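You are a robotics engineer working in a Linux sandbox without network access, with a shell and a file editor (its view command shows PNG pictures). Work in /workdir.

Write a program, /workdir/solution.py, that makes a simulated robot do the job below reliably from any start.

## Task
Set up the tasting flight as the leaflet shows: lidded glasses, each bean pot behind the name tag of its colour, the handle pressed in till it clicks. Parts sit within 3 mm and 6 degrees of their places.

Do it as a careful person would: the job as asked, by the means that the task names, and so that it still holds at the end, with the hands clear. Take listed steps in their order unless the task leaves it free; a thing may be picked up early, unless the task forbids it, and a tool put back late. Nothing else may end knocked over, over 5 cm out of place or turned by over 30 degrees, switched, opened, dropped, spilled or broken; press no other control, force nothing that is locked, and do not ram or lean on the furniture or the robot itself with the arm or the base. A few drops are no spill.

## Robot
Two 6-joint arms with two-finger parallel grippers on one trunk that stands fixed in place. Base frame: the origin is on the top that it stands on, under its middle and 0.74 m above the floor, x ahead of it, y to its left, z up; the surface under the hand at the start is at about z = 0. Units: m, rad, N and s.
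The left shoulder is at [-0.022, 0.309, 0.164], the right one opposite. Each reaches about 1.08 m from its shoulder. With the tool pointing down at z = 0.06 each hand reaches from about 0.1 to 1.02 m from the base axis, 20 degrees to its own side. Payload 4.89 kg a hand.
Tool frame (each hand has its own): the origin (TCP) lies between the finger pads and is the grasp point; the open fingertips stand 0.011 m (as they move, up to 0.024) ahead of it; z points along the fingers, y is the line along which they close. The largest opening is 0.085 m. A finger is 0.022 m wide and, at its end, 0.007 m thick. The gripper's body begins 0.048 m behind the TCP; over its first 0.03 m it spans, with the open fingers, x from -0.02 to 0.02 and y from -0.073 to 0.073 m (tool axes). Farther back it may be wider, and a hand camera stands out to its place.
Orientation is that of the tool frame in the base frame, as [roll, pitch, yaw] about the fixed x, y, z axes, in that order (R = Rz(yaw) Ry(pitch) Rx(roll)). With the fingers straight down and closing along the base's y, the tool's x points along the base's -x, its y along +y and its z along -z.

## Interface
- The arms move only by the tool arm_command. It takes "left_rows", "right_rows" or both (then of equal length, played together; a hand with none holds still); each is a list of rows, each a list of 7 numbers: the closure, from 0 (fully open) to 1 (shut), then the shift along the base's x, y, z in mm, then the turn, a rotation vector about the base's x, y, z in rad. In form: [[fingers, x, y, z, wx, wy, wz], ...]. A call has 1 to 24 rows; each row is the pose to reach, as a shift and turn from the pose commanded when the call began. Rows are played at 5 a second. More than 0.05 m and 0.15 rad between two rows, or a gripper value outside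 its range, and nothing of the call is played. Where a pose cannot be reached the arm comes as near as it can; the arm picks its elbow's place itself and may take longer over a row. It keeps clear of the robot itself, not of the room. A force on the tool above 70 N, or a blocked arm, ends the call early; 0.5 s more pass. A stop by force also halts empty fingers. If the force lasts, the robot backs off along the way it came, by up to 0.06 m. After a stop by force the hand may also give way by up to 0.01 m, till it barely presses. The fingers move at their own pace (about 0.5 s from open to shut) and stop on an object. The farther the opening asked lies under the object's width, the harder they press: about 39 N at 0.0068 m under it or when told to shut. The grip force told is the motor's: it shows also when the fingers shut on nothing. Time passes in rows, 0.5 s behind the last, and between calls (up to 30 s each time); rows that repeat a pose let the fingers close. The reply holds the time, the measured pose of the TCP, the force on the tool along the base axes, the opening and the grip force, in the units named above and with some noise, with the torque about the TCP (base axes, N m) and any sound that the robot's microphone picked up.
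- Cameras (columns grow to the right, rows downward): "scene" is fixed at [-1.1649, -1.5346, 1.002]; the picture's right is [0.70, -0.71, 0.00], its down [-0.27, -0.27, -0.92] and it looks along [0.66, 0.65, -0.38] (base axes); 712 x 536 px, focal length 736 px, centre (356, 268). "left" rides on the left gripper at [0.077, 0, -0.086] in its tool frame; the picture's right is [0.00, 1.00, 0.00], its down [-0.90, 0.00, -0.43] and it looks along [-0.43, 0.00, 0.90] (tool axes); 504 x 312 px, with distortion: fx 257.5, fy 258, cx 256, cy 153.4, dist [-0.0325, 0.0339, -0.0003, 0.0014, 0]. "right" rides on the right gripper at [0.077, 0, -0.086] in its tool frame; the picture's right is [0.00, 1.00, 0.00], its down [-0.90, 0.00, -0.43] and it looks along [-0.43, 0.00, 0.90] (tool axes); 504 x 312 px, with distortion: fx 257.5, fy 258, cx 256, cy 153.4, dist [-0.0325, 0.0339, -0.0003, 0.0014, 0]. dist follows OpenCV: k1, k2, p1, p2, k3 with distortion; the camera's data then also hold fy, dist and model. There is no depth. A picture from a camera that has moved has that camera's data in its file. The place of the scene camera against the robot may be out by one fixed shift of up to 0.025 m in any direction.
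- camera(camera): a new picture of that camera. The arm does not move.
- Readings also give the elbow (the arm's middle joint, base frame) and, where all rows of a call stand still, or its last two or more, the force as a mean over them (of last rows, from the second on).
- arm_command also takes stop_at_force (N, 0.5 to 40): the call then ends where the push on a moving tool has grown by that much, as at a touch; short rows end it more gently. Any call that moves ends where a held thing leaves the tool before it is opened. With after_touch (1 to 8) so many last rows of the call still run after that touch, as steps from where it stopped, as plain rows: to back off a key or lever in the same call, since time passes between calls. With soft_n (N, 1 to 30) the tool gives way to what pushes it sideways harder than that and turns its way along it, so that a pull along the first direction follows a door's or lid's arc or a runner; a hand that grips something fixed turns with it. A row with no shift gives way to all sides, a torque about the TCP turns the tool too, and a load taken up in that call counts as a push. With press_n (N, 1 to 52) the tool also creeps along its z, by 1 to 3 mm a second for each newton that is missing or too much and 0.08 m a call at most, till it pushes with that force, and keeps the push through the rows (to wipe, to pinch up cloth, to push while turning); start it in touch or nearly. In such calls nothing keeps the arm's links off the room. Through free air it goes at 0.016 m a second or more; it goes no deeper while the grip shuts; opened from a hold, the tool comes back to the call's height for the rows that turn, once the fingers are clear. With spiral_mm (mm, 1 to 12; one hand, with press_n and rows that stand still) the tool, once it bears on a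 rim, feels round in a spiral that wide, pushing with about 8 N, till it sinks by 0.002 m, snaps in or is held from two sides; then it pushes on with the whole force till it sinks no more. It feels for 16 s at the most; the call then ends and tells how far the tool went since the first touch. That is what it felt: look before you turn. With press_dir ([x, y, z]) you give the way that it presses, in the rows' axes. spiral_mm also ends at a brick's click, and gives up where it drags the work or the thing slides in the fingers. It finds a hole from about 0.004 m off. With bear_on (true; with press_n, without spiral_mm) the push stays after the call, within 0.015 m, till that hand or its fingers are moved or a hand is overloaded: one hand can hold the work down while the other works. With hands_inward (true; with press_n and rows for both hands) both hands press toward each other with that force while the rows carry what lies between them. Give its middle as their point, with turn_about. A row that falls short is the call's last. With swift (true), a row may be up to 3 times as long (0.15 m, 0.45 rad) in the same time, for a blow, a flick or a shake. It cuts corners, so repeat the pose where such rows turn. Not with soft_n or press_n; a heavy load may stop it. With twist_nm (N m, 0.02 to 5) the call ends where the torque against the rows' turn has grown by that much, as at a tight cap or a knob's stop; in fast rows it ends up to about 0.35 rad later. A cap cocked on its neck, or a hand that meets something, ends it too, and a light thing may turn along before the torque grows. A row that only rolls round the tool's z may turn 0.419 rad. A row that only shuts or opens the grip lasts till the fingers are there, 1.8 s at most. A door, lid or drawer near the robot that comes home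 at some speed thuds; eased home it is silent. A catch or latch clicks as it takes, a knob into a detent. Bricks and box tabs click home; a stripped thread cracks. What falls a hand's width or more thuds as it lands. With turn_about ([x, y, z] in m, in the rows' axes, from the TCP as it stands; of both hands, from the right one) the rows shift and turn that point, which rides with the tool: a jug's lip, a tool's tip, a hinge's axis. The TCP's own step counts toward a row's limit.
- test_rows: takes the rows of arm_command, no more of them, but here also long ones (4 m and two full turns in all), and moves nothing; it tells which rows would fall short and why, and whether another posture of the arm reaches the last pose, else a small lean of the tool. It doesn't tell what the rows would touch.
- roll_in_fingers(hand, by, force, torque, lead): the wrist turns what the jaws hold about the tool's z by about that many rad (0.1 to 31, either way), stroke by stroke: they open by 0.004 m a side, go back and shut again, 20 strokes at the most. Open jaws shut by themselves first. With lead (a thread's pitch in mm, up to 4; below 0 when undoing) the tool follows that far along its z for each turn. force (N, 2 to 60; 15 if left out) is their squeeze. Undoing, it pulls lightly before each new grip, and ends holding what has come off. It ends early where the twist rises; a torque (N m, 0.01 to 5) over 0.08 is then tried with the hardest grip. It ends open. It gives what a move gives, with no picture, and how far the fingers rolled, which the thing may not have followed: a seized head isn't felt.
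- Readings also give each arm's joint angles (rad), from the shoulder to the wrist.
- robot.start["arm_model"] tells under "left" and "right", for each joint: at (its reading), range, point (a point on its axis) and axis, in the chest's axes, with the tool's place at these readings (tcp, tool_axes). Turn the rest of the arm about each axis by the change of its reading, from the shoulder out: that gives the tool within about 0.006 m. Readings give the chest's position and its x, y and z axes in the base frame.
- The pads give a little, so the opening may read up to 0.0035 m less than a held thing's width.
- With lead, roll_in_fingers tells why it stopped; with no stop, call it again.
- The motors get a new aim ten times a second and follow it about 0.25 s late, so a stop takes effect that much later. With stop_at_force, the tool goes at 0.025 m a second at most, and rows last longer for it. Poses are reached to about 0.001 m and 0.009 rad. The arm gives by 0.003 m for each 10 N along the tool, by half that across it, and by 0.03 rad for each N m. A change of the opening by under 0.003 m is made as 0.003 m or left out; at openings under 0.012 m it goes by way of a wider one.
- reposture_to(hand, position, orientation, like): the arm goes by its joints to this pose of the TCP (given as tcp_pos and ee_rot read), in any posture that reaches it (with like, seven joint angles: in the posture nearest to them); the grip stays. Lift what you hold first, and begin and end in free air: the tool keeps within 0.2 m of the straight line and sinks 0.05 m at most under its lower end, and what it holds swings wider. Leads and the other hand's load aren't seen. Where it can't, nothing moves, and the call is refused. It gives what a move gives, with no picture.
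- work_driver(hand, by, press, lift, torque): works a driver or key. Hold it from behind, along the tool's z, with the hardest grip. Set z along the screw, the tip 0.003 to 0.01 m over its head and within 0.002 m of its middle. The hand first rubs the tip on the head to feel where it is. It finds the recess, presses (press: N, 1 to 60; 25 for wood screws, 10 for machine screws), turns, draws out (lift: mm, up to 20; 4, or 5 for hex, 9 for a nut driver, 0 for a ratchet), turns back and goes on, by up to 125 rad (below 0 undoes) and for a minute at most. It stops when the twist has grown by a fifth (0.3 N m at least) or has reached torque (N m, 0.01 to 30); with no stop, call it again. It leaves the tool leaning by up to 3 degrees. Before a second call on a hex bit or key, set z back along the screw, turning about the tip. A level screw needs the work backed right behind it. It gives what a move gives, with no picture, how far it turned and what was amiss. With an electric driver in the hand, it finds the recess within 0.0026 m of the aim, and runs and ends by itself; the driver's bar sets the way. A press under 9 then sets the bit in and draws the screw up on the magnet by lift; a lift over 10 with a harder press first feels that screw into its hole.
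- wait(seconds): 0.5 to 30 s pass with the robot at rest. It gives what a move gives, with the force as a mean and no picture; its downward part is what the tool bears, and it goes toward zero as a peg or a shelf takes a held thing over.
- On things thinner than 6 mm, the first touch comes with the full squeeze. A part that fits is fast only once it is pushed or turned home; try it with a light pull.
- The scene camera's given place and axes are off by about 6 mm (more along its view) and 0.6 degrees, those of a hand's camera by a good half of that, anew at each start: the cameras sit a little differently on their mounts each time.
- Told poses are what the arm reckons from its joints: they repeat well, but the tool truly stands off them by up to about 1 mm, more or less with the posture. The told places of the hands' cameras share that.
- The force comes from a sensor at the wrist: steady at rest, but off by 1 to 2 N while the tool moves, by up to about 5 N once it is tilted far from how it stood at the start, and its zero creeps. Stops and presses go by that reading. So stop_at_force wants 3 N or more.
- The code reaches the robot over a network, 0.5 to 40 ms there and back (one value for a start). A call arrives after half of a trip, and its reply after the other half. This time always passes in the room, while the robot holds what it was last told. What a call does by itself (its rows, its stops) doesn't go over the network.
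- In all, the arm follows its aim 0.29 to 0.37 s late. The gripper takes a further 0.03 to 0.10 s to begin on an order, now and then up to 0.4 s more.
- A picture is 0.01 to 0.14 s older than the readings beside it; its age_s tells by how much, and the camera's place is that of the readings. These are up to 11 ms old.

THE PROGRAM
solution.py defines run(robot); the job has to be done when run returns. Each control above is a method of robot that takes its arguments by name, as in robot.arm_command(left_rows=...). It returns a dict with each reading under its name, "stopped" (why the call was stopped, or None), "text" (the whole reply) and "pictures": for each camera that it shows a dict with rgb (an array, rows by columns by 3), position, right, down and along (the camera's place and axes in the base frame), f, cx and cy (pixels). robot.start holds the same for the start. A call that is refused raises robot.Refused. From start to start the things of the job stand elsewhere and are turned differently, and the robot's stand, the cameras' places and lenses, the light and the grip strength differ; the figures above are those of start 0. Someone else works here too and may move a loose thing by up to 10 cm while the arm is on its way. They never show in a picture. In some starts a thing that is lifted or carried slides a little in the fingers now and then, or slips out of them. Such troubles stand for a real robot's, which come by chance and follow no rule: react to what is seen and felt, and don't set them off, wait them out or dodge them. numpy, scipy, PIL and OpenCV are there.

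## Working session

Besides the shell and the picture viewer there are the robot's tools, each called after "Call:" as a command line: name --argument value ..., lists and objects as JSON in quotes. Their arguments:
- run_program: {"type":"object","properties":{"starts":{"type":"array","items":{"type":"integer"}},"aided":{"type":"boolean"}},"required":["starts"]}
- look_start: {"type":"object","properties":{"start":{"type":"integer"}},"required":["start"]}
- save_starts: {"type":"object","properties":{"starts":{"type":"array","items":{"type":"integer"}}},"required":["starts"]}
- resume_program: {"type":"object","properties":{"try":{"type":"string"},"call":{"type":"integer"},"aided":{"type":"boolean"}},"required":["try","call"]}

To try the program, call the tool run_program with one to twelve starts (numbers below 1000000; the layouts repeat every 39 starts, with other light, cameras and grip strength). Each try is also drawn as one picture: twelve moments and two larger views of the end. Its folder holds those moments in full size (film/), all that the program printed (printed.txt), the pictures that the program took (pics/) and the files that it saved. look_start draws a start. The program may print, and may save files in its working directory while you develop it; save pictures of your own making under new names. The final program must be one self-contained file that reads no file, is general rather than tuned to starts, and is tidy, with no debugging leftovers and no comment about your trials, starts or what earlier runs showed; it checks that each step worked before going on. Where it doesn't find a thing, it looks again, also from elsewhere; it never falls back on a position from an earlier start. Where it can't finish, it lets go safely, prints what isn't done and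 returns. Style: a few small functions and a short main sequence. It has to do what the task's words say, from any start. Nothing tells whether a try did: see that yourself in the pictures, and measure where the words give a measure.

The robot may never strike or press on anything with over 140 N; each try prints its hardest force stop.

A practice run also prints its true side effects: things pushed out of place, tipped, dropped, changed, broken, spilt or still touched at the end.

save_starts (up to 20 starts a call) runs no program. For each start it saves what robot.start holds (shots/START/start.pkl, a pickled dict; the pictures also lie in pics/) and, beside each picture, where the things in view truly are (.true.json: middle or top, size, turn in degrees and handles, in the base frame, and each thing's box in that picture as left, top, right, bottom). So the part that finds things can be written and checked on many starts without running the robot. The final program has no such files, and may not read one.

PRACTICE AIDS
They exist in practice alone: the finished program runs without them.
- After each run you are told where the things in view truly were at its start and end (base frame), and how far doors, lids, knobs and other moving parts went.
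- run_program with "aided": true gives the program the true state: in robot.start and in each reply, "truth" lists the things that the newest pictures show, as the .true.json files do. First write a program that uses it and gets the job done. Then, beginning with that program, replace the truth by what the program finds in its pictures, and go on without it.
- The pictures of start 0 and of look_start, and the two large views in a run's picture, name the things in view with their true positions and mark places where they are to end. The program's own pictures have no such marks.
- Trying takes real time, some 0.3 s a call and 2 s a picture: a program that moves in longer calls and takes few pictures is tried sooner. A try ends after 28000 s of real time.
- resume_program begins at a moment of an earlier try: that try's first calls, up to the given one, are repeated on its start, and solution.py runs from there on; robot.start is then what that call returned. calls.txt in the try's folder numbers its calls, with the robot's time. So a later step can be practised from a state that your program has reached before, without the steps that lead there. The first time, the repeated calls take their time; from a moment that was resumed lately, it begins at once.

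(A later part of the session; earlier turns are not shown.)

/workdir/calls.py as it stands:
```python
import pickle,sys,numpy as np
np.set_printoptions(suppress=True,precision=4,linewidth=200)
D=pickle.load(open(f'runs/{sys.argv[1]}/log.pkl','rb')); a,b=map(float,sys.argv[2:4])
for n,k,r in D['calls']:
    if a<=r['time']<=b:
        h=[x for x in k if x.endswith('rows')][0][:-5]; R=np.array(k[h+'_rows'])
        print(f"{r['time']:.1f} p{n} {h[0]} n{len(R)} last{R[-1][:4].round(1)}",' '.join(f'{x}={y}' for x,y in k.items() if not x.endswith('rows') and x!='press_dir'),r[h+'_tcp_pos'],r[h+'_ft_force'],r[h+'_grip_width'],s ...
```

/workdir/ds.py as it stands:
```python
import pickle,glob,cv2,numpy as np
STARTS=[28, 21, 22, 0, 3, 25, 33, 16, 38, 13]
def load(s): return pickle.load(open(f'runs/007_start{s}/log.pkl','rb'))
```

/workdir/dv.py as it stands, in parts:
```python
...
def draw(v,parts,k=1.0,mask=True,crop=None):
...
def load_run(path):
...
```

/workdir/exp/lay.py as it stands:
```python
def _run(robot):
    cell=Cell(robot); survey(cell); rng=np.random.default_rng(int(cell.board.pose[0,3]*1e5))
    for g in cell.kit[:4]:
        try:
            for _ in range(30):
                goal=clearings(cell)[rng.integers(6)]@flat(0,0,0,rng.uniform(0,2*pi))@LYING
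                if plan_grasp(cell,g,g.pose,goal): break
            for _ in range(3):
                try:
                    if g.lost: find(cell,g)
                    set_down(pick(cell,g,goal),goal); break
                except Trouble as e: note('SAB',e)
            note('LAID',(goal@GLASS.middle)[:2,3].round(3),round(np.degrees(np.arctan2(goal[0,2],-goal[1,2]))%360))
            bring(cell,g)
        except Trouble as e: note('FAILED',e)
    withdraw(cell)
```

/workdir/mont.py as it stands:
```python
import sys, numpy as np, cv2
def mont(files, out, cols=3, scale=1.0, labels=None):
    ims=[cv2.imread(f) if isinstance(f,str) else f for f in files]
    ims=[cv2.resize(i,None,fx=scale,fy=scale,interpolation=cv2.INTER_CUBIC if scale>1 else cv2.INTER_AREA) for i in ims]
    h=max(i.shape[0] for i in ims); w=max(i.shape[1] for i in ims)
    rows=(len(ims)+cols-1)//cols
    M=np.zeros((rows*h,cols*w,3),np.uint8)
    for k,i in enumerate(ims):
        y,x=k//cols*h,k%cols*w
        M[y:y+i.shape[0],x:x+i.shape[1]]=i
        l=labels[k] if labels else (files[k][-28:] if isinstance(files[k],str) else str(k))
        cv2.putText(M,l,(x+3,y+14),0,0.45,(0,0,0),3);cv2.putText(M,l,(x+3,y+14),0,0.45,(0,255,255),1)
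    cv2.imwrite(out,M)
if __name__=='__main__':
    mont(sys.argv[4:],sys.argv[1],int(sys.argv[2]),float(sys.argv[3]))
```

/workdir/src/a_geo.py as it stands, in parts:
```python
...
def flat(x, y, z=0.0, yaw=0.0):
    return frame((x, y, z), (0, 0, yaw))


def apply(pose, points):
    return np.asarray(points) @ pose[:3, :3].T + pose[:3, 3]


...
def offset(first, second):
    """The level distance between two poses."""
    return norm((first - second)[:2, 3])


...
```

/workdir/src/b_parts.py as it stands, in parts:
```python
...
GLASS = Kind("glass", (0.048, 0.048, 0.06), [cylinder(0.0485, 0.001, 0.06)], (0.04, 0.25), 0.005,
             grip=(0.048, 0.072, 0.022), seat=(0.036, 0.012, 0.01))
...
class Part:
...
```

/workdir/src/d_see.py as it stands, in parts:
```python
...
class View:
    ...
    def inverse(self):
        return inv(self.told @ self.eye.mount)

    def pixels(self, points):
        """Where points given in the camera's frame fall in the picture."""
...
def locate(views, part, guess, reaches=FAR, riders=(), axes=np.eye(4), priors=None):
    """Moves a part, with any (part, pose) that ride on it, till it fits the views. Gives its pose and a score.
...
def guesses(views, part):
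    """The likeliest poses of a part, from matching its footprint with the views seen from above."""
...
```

```bash
cd /workdir && for s in 27 30; do grep "search glass" runs/017_start$s/notes.txt | cut -c1-140; done; echo; sed -n '/LAID/,$p' runs/017_start26/notes.txt | grep -v "tipped 0.[0-3]" | awk '!s[$0]++' | cut -c1-190 | sed -n 1,45p; python3 calls.py 017_start26 236 260
```

```text
[74 p14] search glass 0.786 [0.2148 0.2339 0.03  ] [(0.35), (0.38), (0.44), (0.63), (0.72), (0.79)]
[74 p14] search glass 0.717 [0.2435 0.3201 0.03  ] [(0.33), (0.35), (0.38), (0.44), (0.63), (0.72)]
[74 p14] search glass 0.627 [0.3132 0.4154 0.03  ] [(0.26), (0.33), (0.35), (0.38), (0.44), (0.63)]
[74 p14] search glass 0.441 [ 0.4048 -0.2753  0.03  ] [(0.16), (0.26), (0.33), (0.35), (0.38), (0.44)]
[74 p14] search glass 0.808 [0.3711 0.3496 0.03  ] [(0.33), (0.34), (0.45), (0.77), (0.8), (0.81)]
[74 p14] search glass 0.796 [0.377  0.4557 0.03  ] [(0.28), (0.33), (0.34), (0.45), (0.77), (0.8)]
[74 p14] search glass 0.767 [0.2912 0.3669 0.03  ] [(0.25), (0.28), (0.33), (0.34), (0.45), (0.77)]
[74 p14] search glass 0.447 [ 0.3794 -0.2619  0.03  ] [(0.25), (0.27), (0.28), (0.33), (0.34), (0.45)]

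[129 p17] LAID [0.26 0.28] 18
[141 p20] tipped 0.768 0.756 15 2.0 [0.258 0.279 0.   ]
[141 p20] search glass 0.768 [0.258 0.279 0.024] [(0.25), (0.26), (0.26), (0.36), (0.36), (0.77)]
[152 p23] tipped 0.784 0.759 0 4.3385296 [0.2577 0.28   0.    ]
[152 p23] STAND [0.54 0.06 0.  ] True
[165 p23] shut 0.0477 [-0.1206 -0.0805 -0.3401] [0.0012 0.     0.0012]
[182 p23] down [ 0.3659 -0.2491  0.0097] [ 0.0011 -0.0001  0.0019] [ 0.5373  0.0699  0.0435  1.8326 -0.9   ]
[198 p26] search glass 0.877 [0.5398 0.0606 0.03  ] [(0.22), (0.26), (0.27), (0.28), (0.3), (0.88)]
[204 p27] confirm glass 0.916 [0.3656 0.6828] 0 [ 0.5395  0.061   0.1237  2.62   -0.003 ]
[208 p28] confirm glass 0.874 [ 0.0313 -0.2414] 0 [ 0.5404  0.0612  0.0455  2.62   -0.003 ]
[211 p28] shut 0.0481 [-0.0378  0.0994  0.5167] [-0.0033  0.0054 -0.007 ]
[215 p29] load 0.904 [0.4292 0.3598 0.    ] 0.91 [ 0.8321  0.1673 -0.4591]
[219 p30] load 0.924 [ 0.4312 -0.1143  0.    ] 0.922 [ 0.5472 -0.177  -0.1414]
[219 p30] board 0.976 [0.0437 0.3768] -0.000283
[223 p31] load 0.929 [-0.2026  0.0629  0.    ] 0.935 [ 0.2588 -0.1817 -0.5372]
[223 p31] board 0.967 [ 0.2715 -0.0735] -0.000471
[227 p31] down [-0.0362 -0.0928 -0.1977] [-0.0043  0.0037 -0.0041] [ 0.3114  0.0626  0.0561  2.6141 -0.    ]
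[230 p32] board 0.953 [-0.2679 -0.1096] 0.000575
[230 p32] check glass 0.965 [-0.4264 -0.058 ]
[238 p33] confirm glass 0.883 [-0.0334 -0.0485] 0 [ 0.2226  0.3447  0.1247 -3.1412  0.749 ]
[242 p34] confirm glass 0.848 [0.3913 0.2779] 0 [ 0.222   0.3439  0.0478 -3.1405  0.752 ]
[245 p34] shut 0.0477 [-0.0447 -0.1237  0.4097] [-0.0078 -0.001   0.0016]
[248 p35] load 0.704 [ 0.0877  0.2973 -0.    ] 0.78 [-0.4053  0.5424 -2.5276]
[248 p35] SLID glass 2.53
[257 p35] SAB the left hand did not arrive: stopped in row 7 (left hand): the arm was blocked (forearm on something outside); the commanded pose is now the measured one
[257 p35] SAB a move of the left hand was refused: row 1 steps farther than a row can; nothing moved
[257 p35] LAID [ 0.3  -0.32] 209
[257 p35] TROUBLE glass a move of the left hand was refused: row 1 steps farther than a row can; nothing moved
[257 p35] FAILED the glass could not be put in place
[257 p35] LAID [0.54 0.06] 46
[257 p35] LAID [0.36 0.29] 270
237.9 p32 l n17 last[  0.2 -88.8 281.6 -10.7]  [0.2226, 0.3447, 0.1247] [2.3, -0.5, -1.7] 0.072  
242.2 p33 l n9 last[  0.2  -0.3  -0.6 -77.4] stop_at_force=6 [0.222, 0.3439, 0.0478] [3.3, -0.3, -1.3] 0.072  
243.3 p34 l n2 last[ 0.2  0.3  0.2 -2.5]  [0.2219, 0.344, 0.0454] [3.4, -1.1, -2.1] 0.072  
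245.2 p34 l n4 last[1. 0. 0. 0.]  [0.2223, 0.344, 0.0457] [3.6, -1.2, -2.2] 0.0477  
247.2 p34 l n2 last[ 1.  0.  0. 30.] stop_at_force=10 [0.2218, 0.3441, 0.0756] [3.4, -0.5, -2.5] 0.0477  
248.5 p34 l n3 last[ 1.  0.  0. 50.]  [0.2228, 0.3434, 0.1257] [3.3, -0.4, -3.1] 0.0477  
253.9 p35 l n22 last[   1.    76.6 -642.8   45.5]  [0.2991, -0.299, 0.1712] [2.5, -0.5, -3.2] 0.0477  
255.2 p35 l n3 last[  1.    0.3  -0.4 -66.6]  [0.2992, -0.2995, 0.1042] [2.8, -1.6, -3.6] 0.0477  
257.0 p35 l n17 last[  1.    0.2   0.1 -49.6] stop_at_force=6 [0.3002, -0.3012, 0.0954] [2.2, -1.4, -4.8] 0.0477 stopped in row 7 (left hand): the arm was blocked (forearm o 
```

```bash
cd /workdir && sed -n '/SLID/,/p74/p' runs/017_start29/notes.txt | grep -v -E "tipped 0(\.[0-3]| )|tipped [0-9.]*e-" | cut -c1-200 | sed 's/did not arrive.*would fall short/FS/' | head -64; sed -n '/LAID/,/p29/p' runs/017_start23/notes.txt | head -12 | cut -c1-160
```

```text
[103 p17] SLID glass 19.2
[121 p17] down [ 0.4982 -0.8114  1.3215] [ 0.0077  0.003  -0.0049] [ 0.3776  0.1265  0.0322 -1.322  -0.8208]
[124 p17] LAID [0.37 0.16] 14
[136 p20] tipped 0.728 0.699 15 3.0 [0.3725 0.1565 0.    ]
[136 p20] search glass 0.728 [0.3725 0.1565 0.024 ] [(0.22), (0.32), (0.34), (0.35), (0.46), (0.73)]
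[147 p23] tipped 0.732 0.717 0 6.0 [0.3725 0.1565 0.    ]
[147 p23] STAND [0.16 0.37 0.  ] True
[158 p23] shut 0.0476 [ 0.1566 -0.042  -0.6824] [-0.0052  0.0045  0.0053]
[170 p23] TROUBLE glass the left hand FS: row 2, 3 (row 2: the arm would meet the robot's body; short by 0.005 m and 0.0 rad; no clear posture reaches the last 
[172 p24] load 0.769 [-0.8318 -0.0436  0.    ] 0.797 [-1.0168  0.5349 -1.6145]
[172 p24] board 0.211 [ 0.5657 -0.3289] 0.0115
[172 p24] TROUBLE glass the glass is not over its seat
[189 p24] down [-0.4289 -0.1911  0.3646] [-0.0028  0.0028 -0.002 ] [ 0.3749  0.1449  0.0353 -1.3037 -0.517 ]
[204 p27] board 0.968 [-0.2188 -0.0113] 0.000229
[215 p30] tipped 0.729 0.703 15 3.0 [0.374  0.1565 0.    ]
[215 p30] search glass 0.729 [0.374  0.1565 0.024 ] [(0.26), (0.32), (0.32), (0.33), (0.43), (0.73)]
[226 p33] tipped 0.735 0.723 0 6.0 [0.374  0.1565 0.    ]
[226 p33] STAND [0.16 0.37 0.  ] True
[240 p33] shut 0.0481 [ 0.4206 -0.0146 -0.4401] [ 0.0013 -0.0001  0.005 ]
[255 p33] TROUBLE glass the left hand FS: row 2, 3 (row 2: the arm would meet the robot's body; short by 0.006 m and 0.0 rad; no clear posture reaches the last 
[267 p34] load 0.419 [ 0.4154 -1.2975  0.    ] 0.501 [-0.1225 -1.923  -0.404 ]
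[267 p34] board 0.922 [ 1.0664 -0.3984] 0.00161
[271 p35] load 0.407 [0.2281 1.5645 0.    ] 0.424 [-0.3338 -0.0384 -0.8849]
[271 p35] board 0.784 [-1.1661 -0.3891] -0.00504
[274 p35] down [0.9222 0.3331 4.031 ] [ 0.0037  0.0007 -0.0009] [ 0.2609  0.1538  0.0556  1.1121 -0.9   ]
[286 p35] spiral it sank and bears again, or is held from [-3.6778  0.3331  0.831 ] [2.3, -3.0, 1.1]
[289 p36] board 0.822 [-2.1268 -0.7078] 0.0206
[289 p36] check glass 0.753 [-0.1484  0.0117]
[300 p37] confirm glass 0.869 [0.0205 0.5362] 0 [ 0.4026  0.2497  0.1248 -1.8314 -0.749 ]
[304 p38] confirm glass 0.451 [-0.0012 -0.3607] 0 [ 0.4033  0.2494  0.0475 -1.8301 -0.749 ]
[308 p38] shut 0.0467 [ 0.1442 -0.311   0.5097] [0.003  0.0034 0.0024]
[311 p39] load 0.353 [-0.5423  0.1798 -0.    ] 0.432 [-0.628   1.072  -1.4117]
[329 p39] down [-0.1526  0.1727 -0.2214] [-0.0028 -0.0004 -0.0014] [0.401  0.0642 0.0335 1.6311 0.8208]
[332 p39] LAID [0.4  0.08] 3
[349 p42] tipped 0.725 0.7 5 3.0 [0.3965 0.08   0.    ]
[349 p42] tipped 0.559 0.497 80 0.690047 [0.655  0.2075 0.    ]
[349 p42] search glass 0.725 [0.3965 0.08   0.024 ] [(0.29), (0.31), (0.34), (0.44), (0.56), (0.73)]
[360 p45] tipped 0.721 0.709 0 6.0 [0.3965 0.08   0.    ]
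[360 p45] STAND [0.16 0.37 0.  ] True
[396 p45] shut 0.0476 [-0.0248  0.2139  0.9176] [-0.0097 -0.0014 -0.0038]
[408 p45] TROUBLE glass the right hand FS: row 2, 3 (row 2: the arm would meet the robot's body; short by 0.004 m and 0.0 rad; no clear posture reaches the las
[411 p46] load 0.83 [-0.3361  0.2432  0.    ] 0.828 [-0.2205 -0.0144  0.7064]
[411 p46] board 0.429 [ 0.0718 -0.6224] -0.00219
[411 p46] TROUBLE glass the glass is not over its seat
[429 p46] down [ 0.2321  0.3187 -1.4433] [ 0.0073 -0.0037 -0.0005] [ 0.3973  0.0685  0.037  -1.4873 -0.511 ]
[445 p49] board 0.952 [ 0.09   -0.4744] -0.00511
[456 p52] tipped 0.741 0.683 5 3.0 [0.394 0.078 0.   ]
[456 p52] search glass 0.741 [0.394 0.078 0.024] [(0.31), (0.38), (0.4), (0.4), (0.44), (0.74)]
[467 p55] tipped 0.734 0.683 0 6.0 [0.394 0.078 0.   ]
[467 p55] STAND [0.16 0.37 0.  ] True
[479 p55] shut 0.0481 [-0.2717  0.3923 -0.2401] [-0.0028 -0.0006  0.0047]
[495 p55] TROUBLE glass the right hand FS: row 2, 3 (row 2: the arm would meet the robot's body; short by 0.009 m and 0.0 rad; no clear posture reaches the las
[498 p56] load 0.435 [-1.3234 -0.2662  0.    ] 0.469 [-1.1748 -0.0262 -0.6606]
[498 p56] board 0.828 [-0.0414 -0.3439] -0.00377
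[502 p57] load 0.429 [ 0.7766 -0.2769 -0.    ] 0.442 [ 1.2876  1.3737 -3.047 ]
[502 p57] board 0.731 [ 1.1985 -1.302 ] -0.00104
[505 p57] down [ 0.25   -0.0644 10.8728] [ 0.0023 -0.0033 -0.0031] [ 0.2782  0.0654  0.055  -1.4953 -0.9   ]
[510 p57] spiral  it sank and bears again, or is held fro [-0.65    3.0356  0.3728] [0.8, 1.4, 2.7]
[513 p58] board 0.717 [-0.4844  1.0275] 0.00467
[513 p58] check glass 0.751 [-0.2259 -0.9235]
[519 p59] confirm glass 0.74 [ 0.4934 -1.2657] 0 [ 0.3435  0.3817  0.1253 -1.8267 -0.753 ]
[523 p60] confirm glass 0.345 [-0.6037 -1.5796] 0 [ 0.3442  0.3802  0.0478 -1.8383 -0.752 ]
[523 p60] SAB the glass is not where it was
[538 p63] search glass 0.386 [ 0.0529 -0.1984  0.03  ] [(0.12), (0.12), (0.18), (0.24), (0.29), (0.39)]
[126 p17] LAID [0.52 0.17] 34
[139 p20] tipped 0.744 0.72 35 3.0 [0.519  0.1695 0.    ]
[139 p20] tipped 0.115 0.112 5 1.4256443 [0.4225 0.225  0.    ]
[139 p20] search glass 0.744 [0.519  0.1695 0.024 ] [(0.27), (0.29), (0.33), (0.38), (0.43), (0.74)]
[150 p23] tipped 0.724 0.71 0 6.0 [0.519  0.1695 0.    ]
[150 p23] STAND [0.42 0.45 0.  ] True
[163 p23] shut 0 [-0.0109  0.0123 -0.1401] [0.0003 0.0017 0.0013]
[165 p23] TROUBLE glass the fingers missed the glass
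[178 p26] tipped 0.775 0.74 35 2.2202122 [0.564  0.1085 0.    ]
[178 p26] tipped 0.116 0.112 10 1.4034507 [0.4225 0.225  0.    ]
[178 p26] search glass 0.775 [0.564  0.1085 0.024 ] [(0.28), (0.31), (0.32), (0.33), (0.44), (0.78)]
[190 p29] tipped 0.74 0.723 0 5.1297293 [0.5634 0.1093 0.    ]
```

```bash
cd /workdir && cat > t36.py <<'E'
from dv import *
ims=[]
for run,c in (('017_start27',(0.205,0.427,0.03)),('017_start30',(0.236,0.474,0.03))):
    V=load_run('runs/'+run); part=Part(GLASS,'clear',pose=flat(*c[:2]))
    G=guesses(V,part); print([i for i,g in enumerate(G) if offset(g,part.pose)<.03],len(G),locate(V,part,part.pose)[1])
    for i,v in enumerate(V):
        p=apply(v.inverse(),c); u=v.pixels(p)
        if p[2]>0 and 0<u[0]<504 and 0<u[1]<312:
            print(i,u,locate([v],part,part.pose)[1]); ims.append(draw(v,[part]))
mont(ims[:6],'v/a.png',2,1.2)
E
python3 t36.py
```

```text
[33] 120 0.6212991557389935
5 [503.4692 247.2483] 0.3589838441225117
6 [ 41.3248 263.0092] 0.4637219248572086
7 [252.538   94.8266] 0.851389963111407
10 [461.4709 136.9755] 0.7470144110329067
[33] 128 0.6663143212300097
5 [339.6591 272.8613] 0.0
7 [285.6105 117.9203] 0.872368223216787
10 [491.1488 154.5511] 0.5217160186654004
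11 [278.6701 285.794 ] 0.0
```

View /workdir/v/a.png

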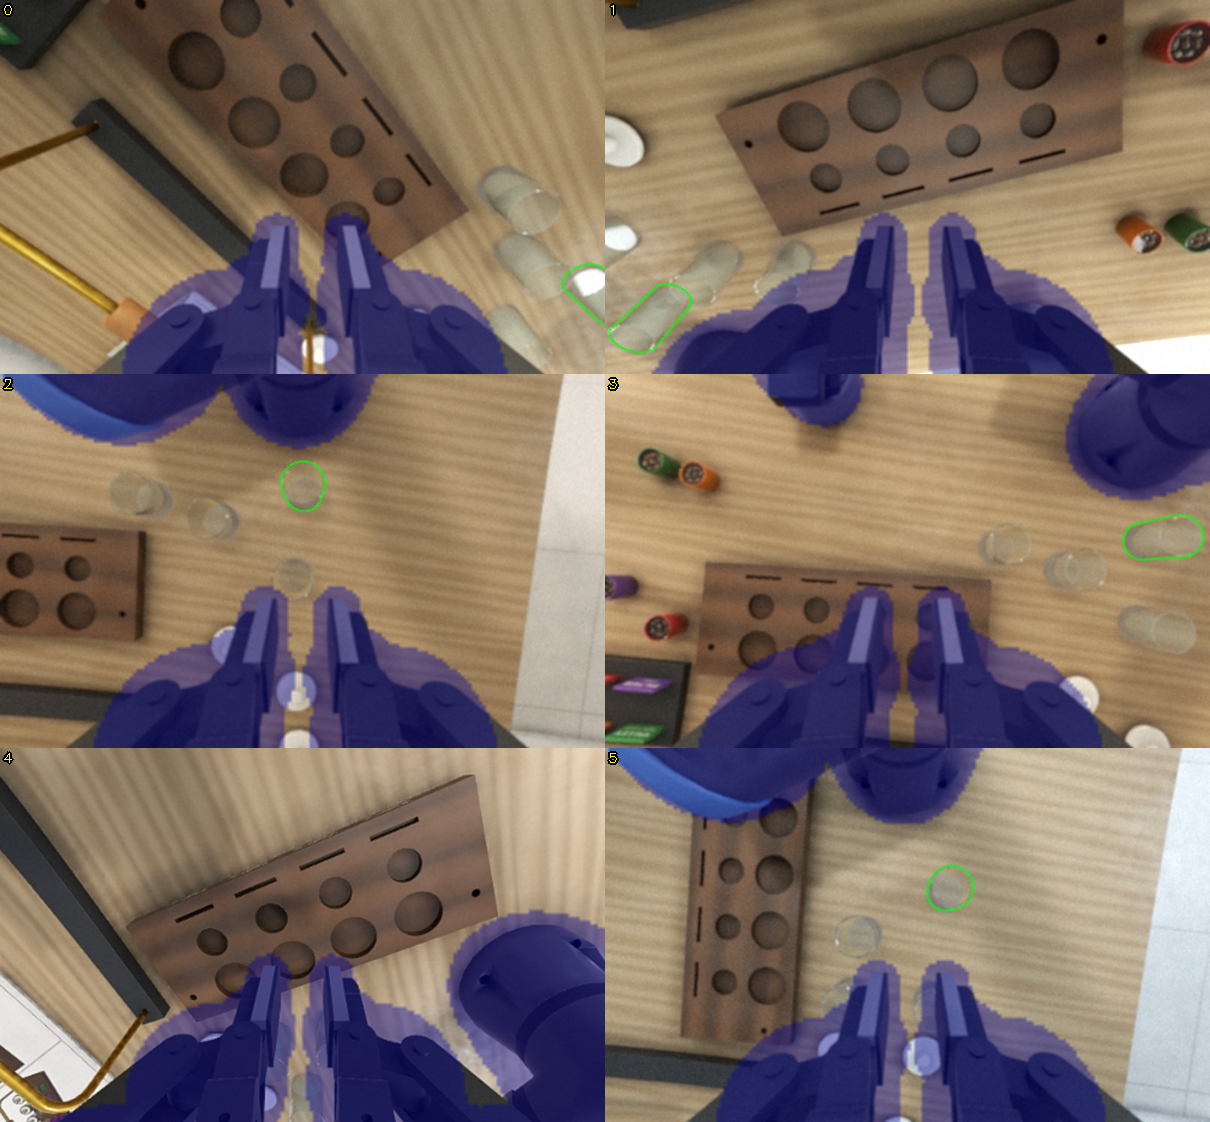

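```bash
cd /workdir && ls && wc -l src/* && cat build.sh && cat src/a_geo.py src/b_parts.py
```

```text
A.pkl
build.sh
calls.py
devlib.py
ds.py
dv.py
exp
fake.py
geo.py
inhand.pkl
lay.py
mkplans.py
mkresume.py
mont.py
old
pics
plans.npy
reach.py
runs
shots
solution.py
src
start0
t1.py
t10.py
t11.py
t12.py
t13.py
t14.py
t15.py
t16.py
t17.py
t18.py
t19.py
t2.py
t20.py
t21.py
t22.py
t23.py
t24.py
t25.py
t26.py
t27.py
t28.py
t29.py
t3.py
t30.py
t31.py
t32.py
t33.py
t34.py
t35.py
t36.py
t4.py
t5.py
t6.py
t7.py
t8.py
t9.py
tab.py
v
   70 src/a_geo.py
  102 src/b_parts.py
  101 src/c_body.py
  202 src/d_see.py
  192 src/e_move.py
  461 src/f_job.py
   33 src/z_dev.py
 1161 total
#!/bin/bash
cd /workdir; cat src/[a-y]_*.py > solution.py; [ "$1" = final ] || cat src/z_dev.py >> solution.py; python3 -c "import solution"
"""Sets up the tasting flight: glasses, lids, bean pots, name tags and handle, in the leaflet's order."""
import itertools
from contextlib import suppress
from dataclasses import dataclass
from functools import cached_property

import cv2
import numpy as np
from numpy import pi
from numpy.linalg import inv, norm
from scipy.spatial import ConvexHull
from scipy.spatial.transform import Rotation

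# ---------------------------------------------------------------- geometry


def frame(position=(0, 0, 0), turn=(0, 0, 0)):
    """A 4x4 transform from a position and a rotation vector."""
    pose = np.eye(4)
    pose[:3, :3], pose[:3, 3] = Rotation.from_rotvec(turn).as_matrix(), position
    return pose


def flat(x, y, z=0.0, yaw=0.0):
    return frame((x, y, z), (0, 0, yaw))


def apply(pose, points):
    return np.asarray(points) @ pose[:3, :3].T + pose[:3, 3]


def raised(pose, height):
    return flat(0, 0, height) @ pose


def turn_between(first, second):
    """The rotation vector, in the base's axes, that turns the first pose into the second."""
    return Rotation.from_matrix(second[:3, :3] @ first[:3, :3].T).as_rotvec()


def yaw_of(pose):
    return np.arctan2(pose[1, 0], pose[0, 0])


def upright(pose):
    return pose[2, 2] > 0.9


def offset(first, second):
    """The level distance between two poses."""
    return norm((first - second)[:2, 3])


def wrap(angle):
    return (angle + pi) % (2 * pi) - pi


def cylinder(diameter, low, high, x=0.0, y=0.0):
    angles = np.linspace(0, 2 * pi, 48, endpoint=False)
    return np.array([(x + diameter / 2 * np.cos(a), y + diameter / 2 * np.sin(a), z)
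                     for z in {low, high} for a in angles])


def box(length, width, low, high, x=0.0, y=0.0):
    return np.array(list(itertools.product((x - length / 2, x + length / 2),
                                           (y - width / 2, y + width / 2), {low, high})))


def rod(diameter, left, right, z):
    return cylinder(diameter, left, right)[:, ::-1] + (0, 0, z)


# ---------------------------------------------------------------- the kit (m; origins at the foot's middle)

COLOURS = ("red", "orange", "purple", "green")  # the leaflet's order, left to right from the board's front
COLUMNS = (-0.105, -0.035, 0.035, 0.105)
BOARD_TOP, LEG = 0.022, 0.163

# How a surface differs from the table's wood: RGB weights, and how strictly the hue has to agree.
TINTS = {"dark": ((-0.6, -0.6, -0.6), 0), "clear": ((-0.71, 0, 0.71), 0), "white": ((-0.63, -0.13, 0.76), 1),
         "brass": ((0.6, 0.17, -0.77), 0), "red": ((0.81, -0.5, -0.31), 1.5), "orange": ((0.7, 0.02, -0.72), 1.5),
         "purple": ((-0.32, -0.49, 0.81), 2), "green": ((-0.75, 0.66, 0.09), 1)}


@dataclass(eq=False)
class Kind:
    name: str
    size: tuple  # length, width and height
    pieces: list  # convex point sets whose outlines show in a picture
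    contrast: tuple  # least and most tint that it shows
    seen_at: float  # the height at which it is looked for from above
    headings: tuple = (0,)  # the yaws that it is looked for in, in degrees; one for a round thing
    hollows: tuple = ()  # pieces that lack the tint
    rest: float = 0  # the height of its foot where it waits
    holder: float = 0  # the height of the holder that it waits in
    grip: tuple = None  # its width between the fingers, their opening before, and the height of their tips
    seat: tuple = None  # y on the board, height of the foot when seated, and how deep it goes in

    @property
    def round(self):
        return len(self.headings) == 1

    @property
    def middle(self):
        return flat(0, 0, self.size[2] / 2)

    @cached_property
    def solid(self):
        """The corners of a convex body that holds the thing."""
        length, width, height = self.size
        if self.name == "leaflet":
            return self.pieces[0]
        return cylinder(length, 0, height)[::3] if self.round else box(length, width, 0, height)

    @cached_property
    def faces(self):
        return np.unique(ConvexHull(self.solid).equations.round(5), axis=0)


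RECESSES = ([cylinder(0.0488, BOARD_TOP, BOARD_TOP, x, 0.036) for x in COLUMNS]
            + [cylinder(0.0327, BOARD_TOP, BOARD_TOP, x, -0.018) for x in COLUMNS]
            + [box(0.0448, 0.0048, BOARD_TOP, BOARD_TOP, x, -0.054) for x in COLUMNS]
            + [cylinder(0.0084, BOARD_TOP, BOARD_TOP, x, 0.036) for x in (-LEG, LEG)])
BOARD = Kind("board", (0.36, 0.14, BOARD_TOP), RECESSES, (0.2, 2), BOARD_TOP, range(0, 360, 4))
LEAFLET = Kind("leaflet", (0.42, 0.193, 0.265), [np.vstack([box(0.42, 0.193, 0, 0), box(0.42, 0, 0.265, 0.265, 0, 0.038)])],
               (0.12, 2), 0, range(-140, -40, 3))
GLASS = Kind("glass", (0.048, 0.048, 0.06), [cylinder(0.0485, 0.001, 0.06)], (0.04, 0.25), 0.005,
             grip=(0.048, 0.072, 0.022), seat=(0.036, 0.012, 0.01))
LID = Kind("lid", (0.051, 0.051, 0.027), [cylinder(0.051, 0.007, 0.011)], (0.15, 2), 0.01,
           grip=(0.016, 0.04, 0.0135), seat=(0.036, 0.065, 0.007))
POT = Kind("pot", (0.032, 0.032, 0.032), [cylinder(0.032, 0, 0.032)], (0.06, 2), 0.032,
           hollows=[cylinder(0.0275, 0.0315, 0.0315)], grip=(0.032, 0.052, 0.015), seat=(-0.018, 0.013, 0.009))
TAG = Kind("tag", (0.044, 0.004, 0.04), [box(0.044, 0.004, 0, 0.04)], (0.08, 2), 0.033, range(-180, 0, 10),
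           rest=0.003, holder=0.014, grip=(0.004, 0.016, 0.021), seat=(-0.054, 0.01, 0.012))
HANDLE = Kind("handle", (0.335, 0.022, 0.162),
              [rod(0.022, -0.05, 0.05, 0.151), rod(0.008, -0.14, -0.05, 0.151), rod(0.008, 0.05, 0.14, 0.151),
               cylinder(0.008, 0, 0.13, -LEG), cylinder(0.008, 0, 0.13, LEG)], (0.08, 2), 0.155, range(-180, 0, 3),
              rest=0.004, holder=0.024, grip=(0.022, 0.05, 0.135), seat=(0.036, 0.007, 0.015))

# A glass on its side: how it shows from above, its pose with its middle over the origin, and the layers of its tint.
TIPPED = Kind("glass", GLASS.size, GLASS.pieces, (0.12, 0.45), 0.024)
LYING = frame((0, 0.03, 0.024), (pi / 2, 0, 0))
LAYERS = ((cylinder(0.048, 0, 0.06), 0.14), (cylinder(0.043, 0.01, 0.06), 0.15), (cylinder(0.043, 0.06, 0.06), -0.11))


@dataclass(eq=False)
class Part:
    kind: Kind
    tint: str
    column: float = 0  # x of its seat on the board
    pose: np.ndarray = None  # where it was last known to be
    lost: bool = True
    seated: bool = False

    def __str__(self):
        return f"{self.tint} {self.kind.name}" if self.tint in COLOURS else self.kind.name

    def seat(self, board_pose):
        return board_pose @ flat(self.column, *self.kind.seat[:2])

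    def distance(self, points):
        """About how far points are from the thing; below zero inside it."""
        faces = self.kind.faces @ inv(self.pose)
        return (points @ faces[:, :3].T + faces[:, 3]).max(-1)

    def outlines(self, pose):
        """The pieces at a pose, less what is sunk in a holder or the board, each with the sign of its tint."""
        if not upright(pose):
            return [(apply(pose, piece), 1) for piece in self.kind.pieces]
        level = BOARD_TOP if pose[2, 3] > 0.006 else self.kind.holder
        return [(np.maximum(apply(pose, piece), (-np.inf, -np.inf, level)), sign)
                for pieces, sign in ((self.kind.pieces, 1), (self.kind.hollows, -1)) for piece in pieces]
```

```bash
cd /workdir && cat src/c_body.py src/d_see.py
```

```text
# ---------------------------------------------------------------- the robot's body
# A stance is [x, y, z, yaw, tilt] of the TCP: fingers down, tilted about the line along which they close.

SIDES = {"left": 1, "right": -1}
WRIST, OFFSET, SHOULDER_Z, UPPER_ARM, FOREARM = 0.2421, 0.134, 0.164, 0.425, 0.392


def tool_axes(stances):
    """The tool's x, y and z axes for each stance."""
    yaw, tilt = np.asarray(stances, float)[..., 3:4], np.asarray(stances, float)[..., 4:5]
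    ahead = np.concatenate([np.cos(yaw), np.sin(yaw), 0 * yaw], -1)
    up = np.array([0, 0, 1.0])
    return np.cos(tilt) * ahead + np.sin(tilt) * up, np.cross(ahead, up), np.sin(tilt) * ahead - np.cos(tilt) * up


def tool_frame(stance):
    pose = frame(stance[:3])
    pose[:3, :3] = np.column_stack(tool_axes(stance))
    return pose


def stance_of(pose):
    return np.array([*pose[:3, 3], np.arctan2(pose[0, 1], -pose[1, 1]), np.arctan2(pose[2, 0], -pose[2, 2])])


def base_of(side):
    return np.array([0.06, 0.42 * side, SHOULDER_Z])


def to_polar(side, stances):
    """Stances as the wrist's radius, the arm's heading, height, the hand's twist and tilt."""
    stances = np.asarray(stances, float)
    x, y, _ = (stances[..., :3] - WRIST * tool_axes(stances)[2] - base_of(side)).T
    radius = np.maximum(np.hypot(x, y), OFFSET)
    heading = np.arctan2(y, x) + side * np.arcsin(OFFSET / radius)
    return np.stack([radius, heading, stances[..., 2], wrap(stances[..., 3] - pi - heading), stances[..., 4]], -1)


def from_polar(side, polar):
    radius, heading, z, twist, tilt = np.asarray(polar, float).T
    bearing, yaw = heading - side * np.arcsin(OFFSET / radius), heading + twist + pi
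    x = base_of(side)[0] + radius * np.cos(bearing) + WRIST * np.sin(tilt) * np.cos(yaw)
    y = base_of(side)[1] + radius * np.sin(bearing) + WRIST * np.sin(tilt) * np.sin(yaw)
    return np.stack([x, y, z, yaw, tilt], -1)


def fingertip(width):
    """How far the fingertips stand ahead of the TCP at an opening."""
    return np.sqrt(0.057 ** 2 - (width / 2 - 0.006) ** 2) - 0.0325


def hand_balls(width):
    """Balls [x, y, z, radius] that fill the hand, in the tool frame; the last two are the camera."""
    half, tip = width / 2, fingertip(width)
    finger = [(x, half + 0.004, tip - back, 0.0055) for x in (-0.006, 0.006) for back in (0.0045, 0.013, 0.022)]
    finger += [(0, half + 0.007, tip - 0.032, 0.012), (0, half + 0.016, tip - 0.052, 0.019),
               (0, half / 2 + 0.036, -0.066, 0.021)]
    return np.array(finger + [(x, -y, z, r) for x, y, z, r in finger]
                    + [(0, 0, -back, 0.045) for back in (0.1, 0.14, 0.19, 0.24, 0.28)]
                    + [(0.052, 0, -0.11, 0.015), (0.082, 0, -0.098, 0.023)])


def arm_balls(side, stances):
    """Balls along the upper arm, and along the forearm and wrist, for each stance."""
    stances = np.atleast_2d(stances)
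    heading, along = to_polar(side, stances)[:, 1:2], tool_axes(stances)[2]
    ahead = np.hstack([np.cos(heading), np.sin(heading), 0 * heading])
    inward = side * np.cross(ahead, [0, 0, 1])
    link = side * np.cross(inward, along)
    wrist = stances[:, :3] - WRIST * along
    knee = wrist - 0.1 * link / np.linalg.norm(link, axis=1, keepdims=True)
    shoulder = base_of(side) + OFFSET * inward
    out, up = np.sum((knee - shoulder) * ahead, 1, keepdims=True), knee[:, 2:] - SHOULDER_Z
    span = np.hypot(out, up)
    lift = np.arctan2(up, out) + np.arccos(np.clip((UPPER_ARM ** 2 + span ** 2 - FOREARM ** 2) / (2 * UPPER_ARM * span), -1, 1))
    elbow = shoulder + UPPER_ARM * (np.cos(lift) * ahead + np.sin(lift) * [0, 0, 1])

    def chain(start, end, count, radius):
        centres = np.linspace(start, end, count, axis=1)
        return np.concatenate([centres, np.full((len(stances), count, 1), radius)], 2)

    upper = np.hstack([chain(shoulder, shoulder + 0.02 * inward, 2, 0.065), chain(shoulder, elbow, 9, 0.06)])
    fore = np.hstack([chain(elbow - 0.127 * inward, knee - 0.127 * inward, 7, 0.055),
                      chain(knee - 0.127 * inward, knee, 3, 0.05)])
    return upper, fore, span[:, 0]


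def placed_balls(balls, stances):
    """Balls of the tool frame, carried to each stance."""
    stances = np.atleast_2d(stances)
    centres = stances[:, None, :3] + balls[:, :3] @ np.stack(tool_axes(stances), 1)
    return np.concatenate([centres, np.broadcast_to(balls[:, 3:], centres.shape[:2] + (1,))], 2)


BASES = np.array([(0.06, 0.42 * side, z, 0.087) for side in (1, -1) for z in (0.02, 0.07, 0.12, 0.17)])
MAST = np.array([(0, 0, 0.02, 0.052), (0, 0, 0.07, 0.036)]
                + [(x, y, 0.117, 0.014) for x in np.arange(-0.1, 0.07, 0.02) for y in (-0.012, 0.012)]
                + [(-0.2 * t, 0, 0.125 + 0.7 * t, 0.021) for t in np.linspace(0, 1, 24)])
TRUNK = np.vstack([BASES, MAST])


# ---------------------------------------------------------------- seeing

CELL = 0.0025
GRID = np.stack(np.meshgrid(np.arange(-0.15, 0.9, CELL), np.arange(-0.75, 0.75, CELL)), -1)
SWELL = 0.3
FAR, NEAR = (9, 6, 4, 3, 2), (6, 4, 3, 2)  # how many pixels off an edge is looked for, round by round


class View:
    """One picture of a hand camera, and what the robot's balls and the known things cover in it."""

    def __init__(self, eye, picture, balls, things):
        self.eye, self.load, self.told = eye, eye.load, np.eye(4)
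        self.told[:3] = np.column_stack([picture[key] for key in ("right", "down", "along", "position")])
        self.focal = np.array([picture["f"], picture.get("fy", picture["f"])])
        self.centre = np.array([picture["cx"], picture["cy"]])
        self.dist = picture.get("dist", np.zeros(5))
        self.rgb = cv2.GaussianBlur(picture["rgb"].astype(np.float32), (0, 0), 0.7)
        height, width = self.rgb.shape[:2]
        rays = (np.dstack(np.meshgrid(np.arange(1, width, 3), np.arange(1, height, 3))) - self.centre) / self.focal
        rays = np.pad(rays, ((0, 0), (0, 0), (0, 1)), constant_values=1)
        centres = apply(self.inverse(), balls[:, :3])
        depth = rays / norm(rays, axis=2, keepdims=True) @ centres.T
        covered = (depth > 0) & (np.sum(centres ** 2, 1) - depth ** 2 < (balls[:, 3] + 0.004) ** 2)
        self.free = cv2.resize(np.float32(~covered.any(2)), (width, height))
        self.things = [(piece[:, 2].max(), thing, cv2.convexHull(np.int32(self.pixels(apply(self.inverse(), piece)))))
                       for thing in things for piece, _ in thing.outlines(thing.pose)]

    def inverse(self):
        return inv(self.told @ self.eye.mount)

    def pixels(self, points):
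        """Where points given in the camera's frame fall in the picture."""
        depth = np.maximum(points[..., 2], 1e-3)
        x, y = points[..., 0] / depth, points[..., 1] / depth
        k1, k2, p1, p2, k3 = self.dist
        square = np.minimum(x * x + y * y, 2)
        gain = 1 + square * (k1 + square * (k2 + square * k3)) + 2 * (p1 * y + p2 * x).clip(-0.1, 0.1)
        return (np.stack([x * gain + p2 * square, y * gain + p1 * square], -1) * self.focal + self.centre).clip(-2000, 2500)

    def layer(self, tint):
        """How strongly each pixel shows a tint; the table's wood gives zero."""
        weights, strictness = TINTS[tint]
        change = self.rgb / self.eye.wood - 1
        return np.float32(change @ weights - strictness * np.abs(change @ np.cross(weights, [0.577] * 3)))

    def cover(self, part):
        """For each pixel, the height under which other things may hide a part."""
        cover = np.zeros_like(self.free)
        for top, thing, hull in sorted(self.things, key=lambda entry: entry[0]):
            if thing is not part:
                cv2.polylines(cv2.fillConvexPoly(cover, hull, top), [hull], True, top, 5)
        between_pads = part is self.load and part.kind is not LID
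        return np.where((self.free > 0.99) | between_pads, cover, np.float32(9))


def sample(image, pixels, outside=0):
    return cv2.remap(image, np.float32(pixels), None, cv2.INTER_LINEAR, borderValue=outside)


def outline(view, pieces, cover, to_camera):
    """Points of the pieces that lie on their visible outlines, with the outward normals in the picture."""
    points, normals = [], []
    for piece, sign in pieces:
        corners = view.pixels(apply(to_camera, piece))
        ring = cv2.convexHull(np.float32(corners), returnPoints=False)[:, 0]
        ring = np.append(ring, ring[0])
        sides = np.diff(corners[ring], axis=0)
        run = np.append(0, np.cumsum(norm(sides, axis=1) + 1e-9))
        marks = np.arange(0, run[-1], 2.5)
        points.append(np.column_stack([np.interp(marks, run, column) for column in piece[ring].T]))
        normals.append((sides / np.diff(run)[:, None])[np.searchsorted(run, marks, "right") - 1, ::-1] * (sign, -sign))
    points, normals = np.vstack(points)[:30000], np.vstack(normals)[:30000]
    shown = sample(cover, view.pixels(apply(to_camera, points))[None], 9)[0] < points[:, 2] + 0.003
    return points[shown], normals[shown], max(shown.mean() / 0.6, shown.sum() / 150)


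def find_edges(layer, start, normals, reach, contrast):
    """For each outline pixel, the nearby place where the tint falls off outward, and how well that shows."""
    least, most = contrast
    steps = np.arange(-reach - 1.5, reach + 1.6, 0.5)
    profile = sample(layer, start[:, None] + steps[:, None] * normals[:, None])
    fall, steps = profile[:, :-4] - profile[:, 4:], steps[2:-2]
    best = 1 + np.argmax((np.minimum(fall, 3 * least + 0.1 * fall) * (1 - 0.5 * (steps / reach) ** 2))[:, 1:-1], 1)
    before, peak, after = (fall[np.arange(len(best)), best + k] for k in (-1, 0, 1))
    shift = steps[best] + 0.25 * ((before - after) / np.minimum(before - 2 * peak + after, -1e-6)).clip(-2, 2)
    level = np.median(profile[:, :len(steps) // 2 + 2].max(1))
    return start + shift[:, None] * normals, (peak / least * 2).clip(0, 1) * (least / 2 < level < most)


def adjust(views, members, to_camera, priors, reaches):
    """Fits to_camera(values, view), which moves the members (part, pose) as one, to their edges.

    Gives the values and the share of the outlines that the pictures bear out. One more value is fitted along
    with them: by how many pixels blur and shade make the edges look drawn in.
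    """
    values, stiffness = np.zeros(len(priors) + 1), np.diag(np.append(priors, SWELL) ** -2.0)
    cases = [(view, part.outlines(pose), view.cover(part), view.layer(part.tint),
              (part.kind.contrast[0], part.kind.contrast[1] if part.lost else np.inf)) for view in views for part, pose in members]
    for reach in reaches:
        found, weights, enough = [], [], 0
        for view, pieces, cover, layer, contrast in cases:
            points, normals, shown = outline(view, pieces, cover, to_camera(values[:-1], view))
            if shown > 0.15:
                start = view.pixels(apply(to_camera(values[:-1], view), points)) - values[-1] * normals
                aims, weight = find_edges(layer, start, normals, reach, contrast)
                found, weights, enough = found + [(view, points, normals, aims)], np.append(weights, weight), enough + shown
        if not found:
            return values[:-1], 0.0

        def misses(values):
            return np.concatenate([np.sum((view.pixels(apply(to_camera(values[:-1], view), points)) - aims) * normals, 1)
                                   for view, points, normals, aims in found]) - values[-1]

        miss, step = misses(values), np.zeros(len(values))
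        slopes = np.column_stack([(misses(values + 1e-6 * unit) - miss) / 1e-6 for unit in np.eye(len(values))])
        for scale in (reach, reach / 2, reach / 4, reach / 4):
            pull = slopes.T * weights ** 2 / (1 + ((miss + slopes @ step) / scale) ** 2) ** 2
            step = -np.linalg.solve(pull @ slopes + stiffness, pull @ miss + stiffness @ values)
        values = values + step
    return values[:-1], np.mean(weights * np.exp(-(miss + slopes @ step) ** 2 / 2)) * min(1, enough)


def locate(views, part, guess, reaches=FAR, riders=(), axes=np.eye(4), priors=None):
    """Moves a part, with any (part, pose) that ride on it, till it fits the views. Gives its pose and a score.

    The priors tell how far it may shift along and turn about each of the axes; unless given, it stays on its level.
    """
    priors = np.array(priors or (0.02, 0.02, 0, 0, 0, 0 if part.kind.round and upright(guess) else 0.5))
    pivot = flat(*(apply(guess, part.kind.solid).mean(0) - axes[:3, 3])) @ axes
    inverses, back, units = {view: view.inverse() for view in views}, inv(pivot), np.eye(6)[priors > 0]

    def motion(values):
        return pivot @ frame(*np.split(values @ units, 2)) @ back

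    values, score = adjust(views, [(part, guess), *riders], lambda values, view: inverses[view] @ motion(values),
                           priors[priors > 0], reaches)
    return motion(values) @ guess, score


def painted(pieces, cell, half):
    """The sum of the pieces' weights over a square of cells about the origin, seen from above."""
    blank = np.zeros((2 * half + 1,) * 2, np.float32)
    return sum(cv2.fillConvexPoly(blank.copy(), cv2.convexHull(np.int32(16 * (piece[:, :2] / cell + half))), weight, shift=4)
               for piece, weight in pieces)


def guesses(views, part):
    """The likeliest poses of a part, from matching its footprint with the views seen from above."""
    kind = part.kind
    plane = np.dstack([GRID, np.full(GRID.shape[:2], kind.seen_at)])
    total, seen = 0, 1e-3
    for view in views:
        pixels = view.pixels(apply(view.inverse(), plane))
        free = sample(view.free, pixels)
        total, seen = total + free * sample(view.layer(part.tint), pixels), seen + free
    least, most = kind.contrast
    above = np.float32(total / seen)
    above = above.clip(-least, min(8 * least, 0.6 * most)) * (cv2.dilate(cv2.blur(above, (9, 9)), np.ones((9, 9))) < 1.2 * most)
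    half = int(kind.size[0] * 0.6 / CELL) + 8
    yaws, answers = np.radians(kind.headings), []
    for yaw in yaws:
        footprint = painted(part.outlines(flat(0, 0, 0, yaw)), CELL, half)
        kernel = cv2.GaussianBlur(footprint, (0, 0), 1) - cv2.GaussianBlur(footprint, (0, 0), 4)
        answers.append(cv2.filter2D(above, -1, kernel) / np.sum(kernel * footprint))
    best, turn = np.max(answers, 0), np.argmax(answers, 0)
    peaks = np.argwhere((best == cv2.dilate(best, np.ones((min(half // 2 + 3, 21),) * 2))) & (best > least / 3))
    return [flat(*GRID[i, j], kind.rest, yaws[turn[i, j]]) for i, j in sorted(peaks, key=lambda at: -best[tuple(at)])]


def match_tipped(views, glass, spot):
    """Fits a glass on its side near a spot to the tint in the views; its thick foot is pale. Gives its pose and a score."""
    middle, steps = raised(spot, LYING[2, 3]), np.arange(-50, 51) / 1000
    patch = apply(middle, np.dstack([*np.meshgrid(steps, steps), np.zeros((101, 101))]))
    postures = [flat(0, 0, 0, yaw) @ LYING for yaw in np.radians(range(0, 360, 5))]
    likeness, seen = np.zeros((len(postures), 41, 41)), 0
    for view in views:
        pixels, eye = view.pixels(apply(view.inverse(), patch)), apply(inv(middle), view.told[:3, 3])
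        free = np.float32(sample(view.cover(glass), pixels, 9) == 0)
        tint, share = sample(view.layer(glass.tint), pixels).clip(0, 0.33), free[20:-20, 20:-20].mean() ** 2
        for index, posture in enumerate(postures if share > 0.2 else ()):
            rays = [(apply(raised(posture, -LYING[2, 3]), piece) - eye, weight) for piece, weight in LAYERS]
            model = cv2.blur(painted([(eye - ray * eye[2] / ray[:, 2:], weight) for ray, weight in rays], 0.001, 70), (5, 5))
            likeness[index] += share * np.nan_to_num(cv2.matchTemplate(model, tint, cv2.TM_CCOEFF_NORMED, mask=free)).clip(0, 1)
        seen += share * (share > 0.2)
    index, row, column = np.unravel_index(likeness.argmax(), likeness.shape)
    note("tipped", (likeness.max() / max(seen, 0.6)) ** 4, (likeness[(index + 33 + np.arange(7)) % 72].max() / max(seen, 0.6)) ** 4, index * 5, seen, apply(spot, (steps[70 - column], steps[70 - row], 0)))
    return spot @ flat(steps[70 - column], steps[70 - row]) @ postures[index], (likeness.max() / max(seen, 0.6)) ** 4


def calibrate(views, board):
    """Finds how one camera sits on its hand, and with it the board, from views with the hand turned."""
    eye, back = views[0].eye, inv(board.pose)
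    inverses = {view: view.inverse() for view in views}
    values, score = adjust(views, [(board, board.pose)], lambda values, view: frame(values[3:6], values[6:]) @ inverses[view]
                           @ board.pose @ flat(*values[:2], 0, values[2]) @ back,
                           [0.02, 0.02, 0.1] + [0.005] * 3 + [0.01] * 3, (12, *FAR, 2))
    eye.mount = eye.mount @ inv(frame(values[3:6], values[6:]))
    board.pose = board.pose @ flat(*values[:2], 0, values[2])
    return score
```

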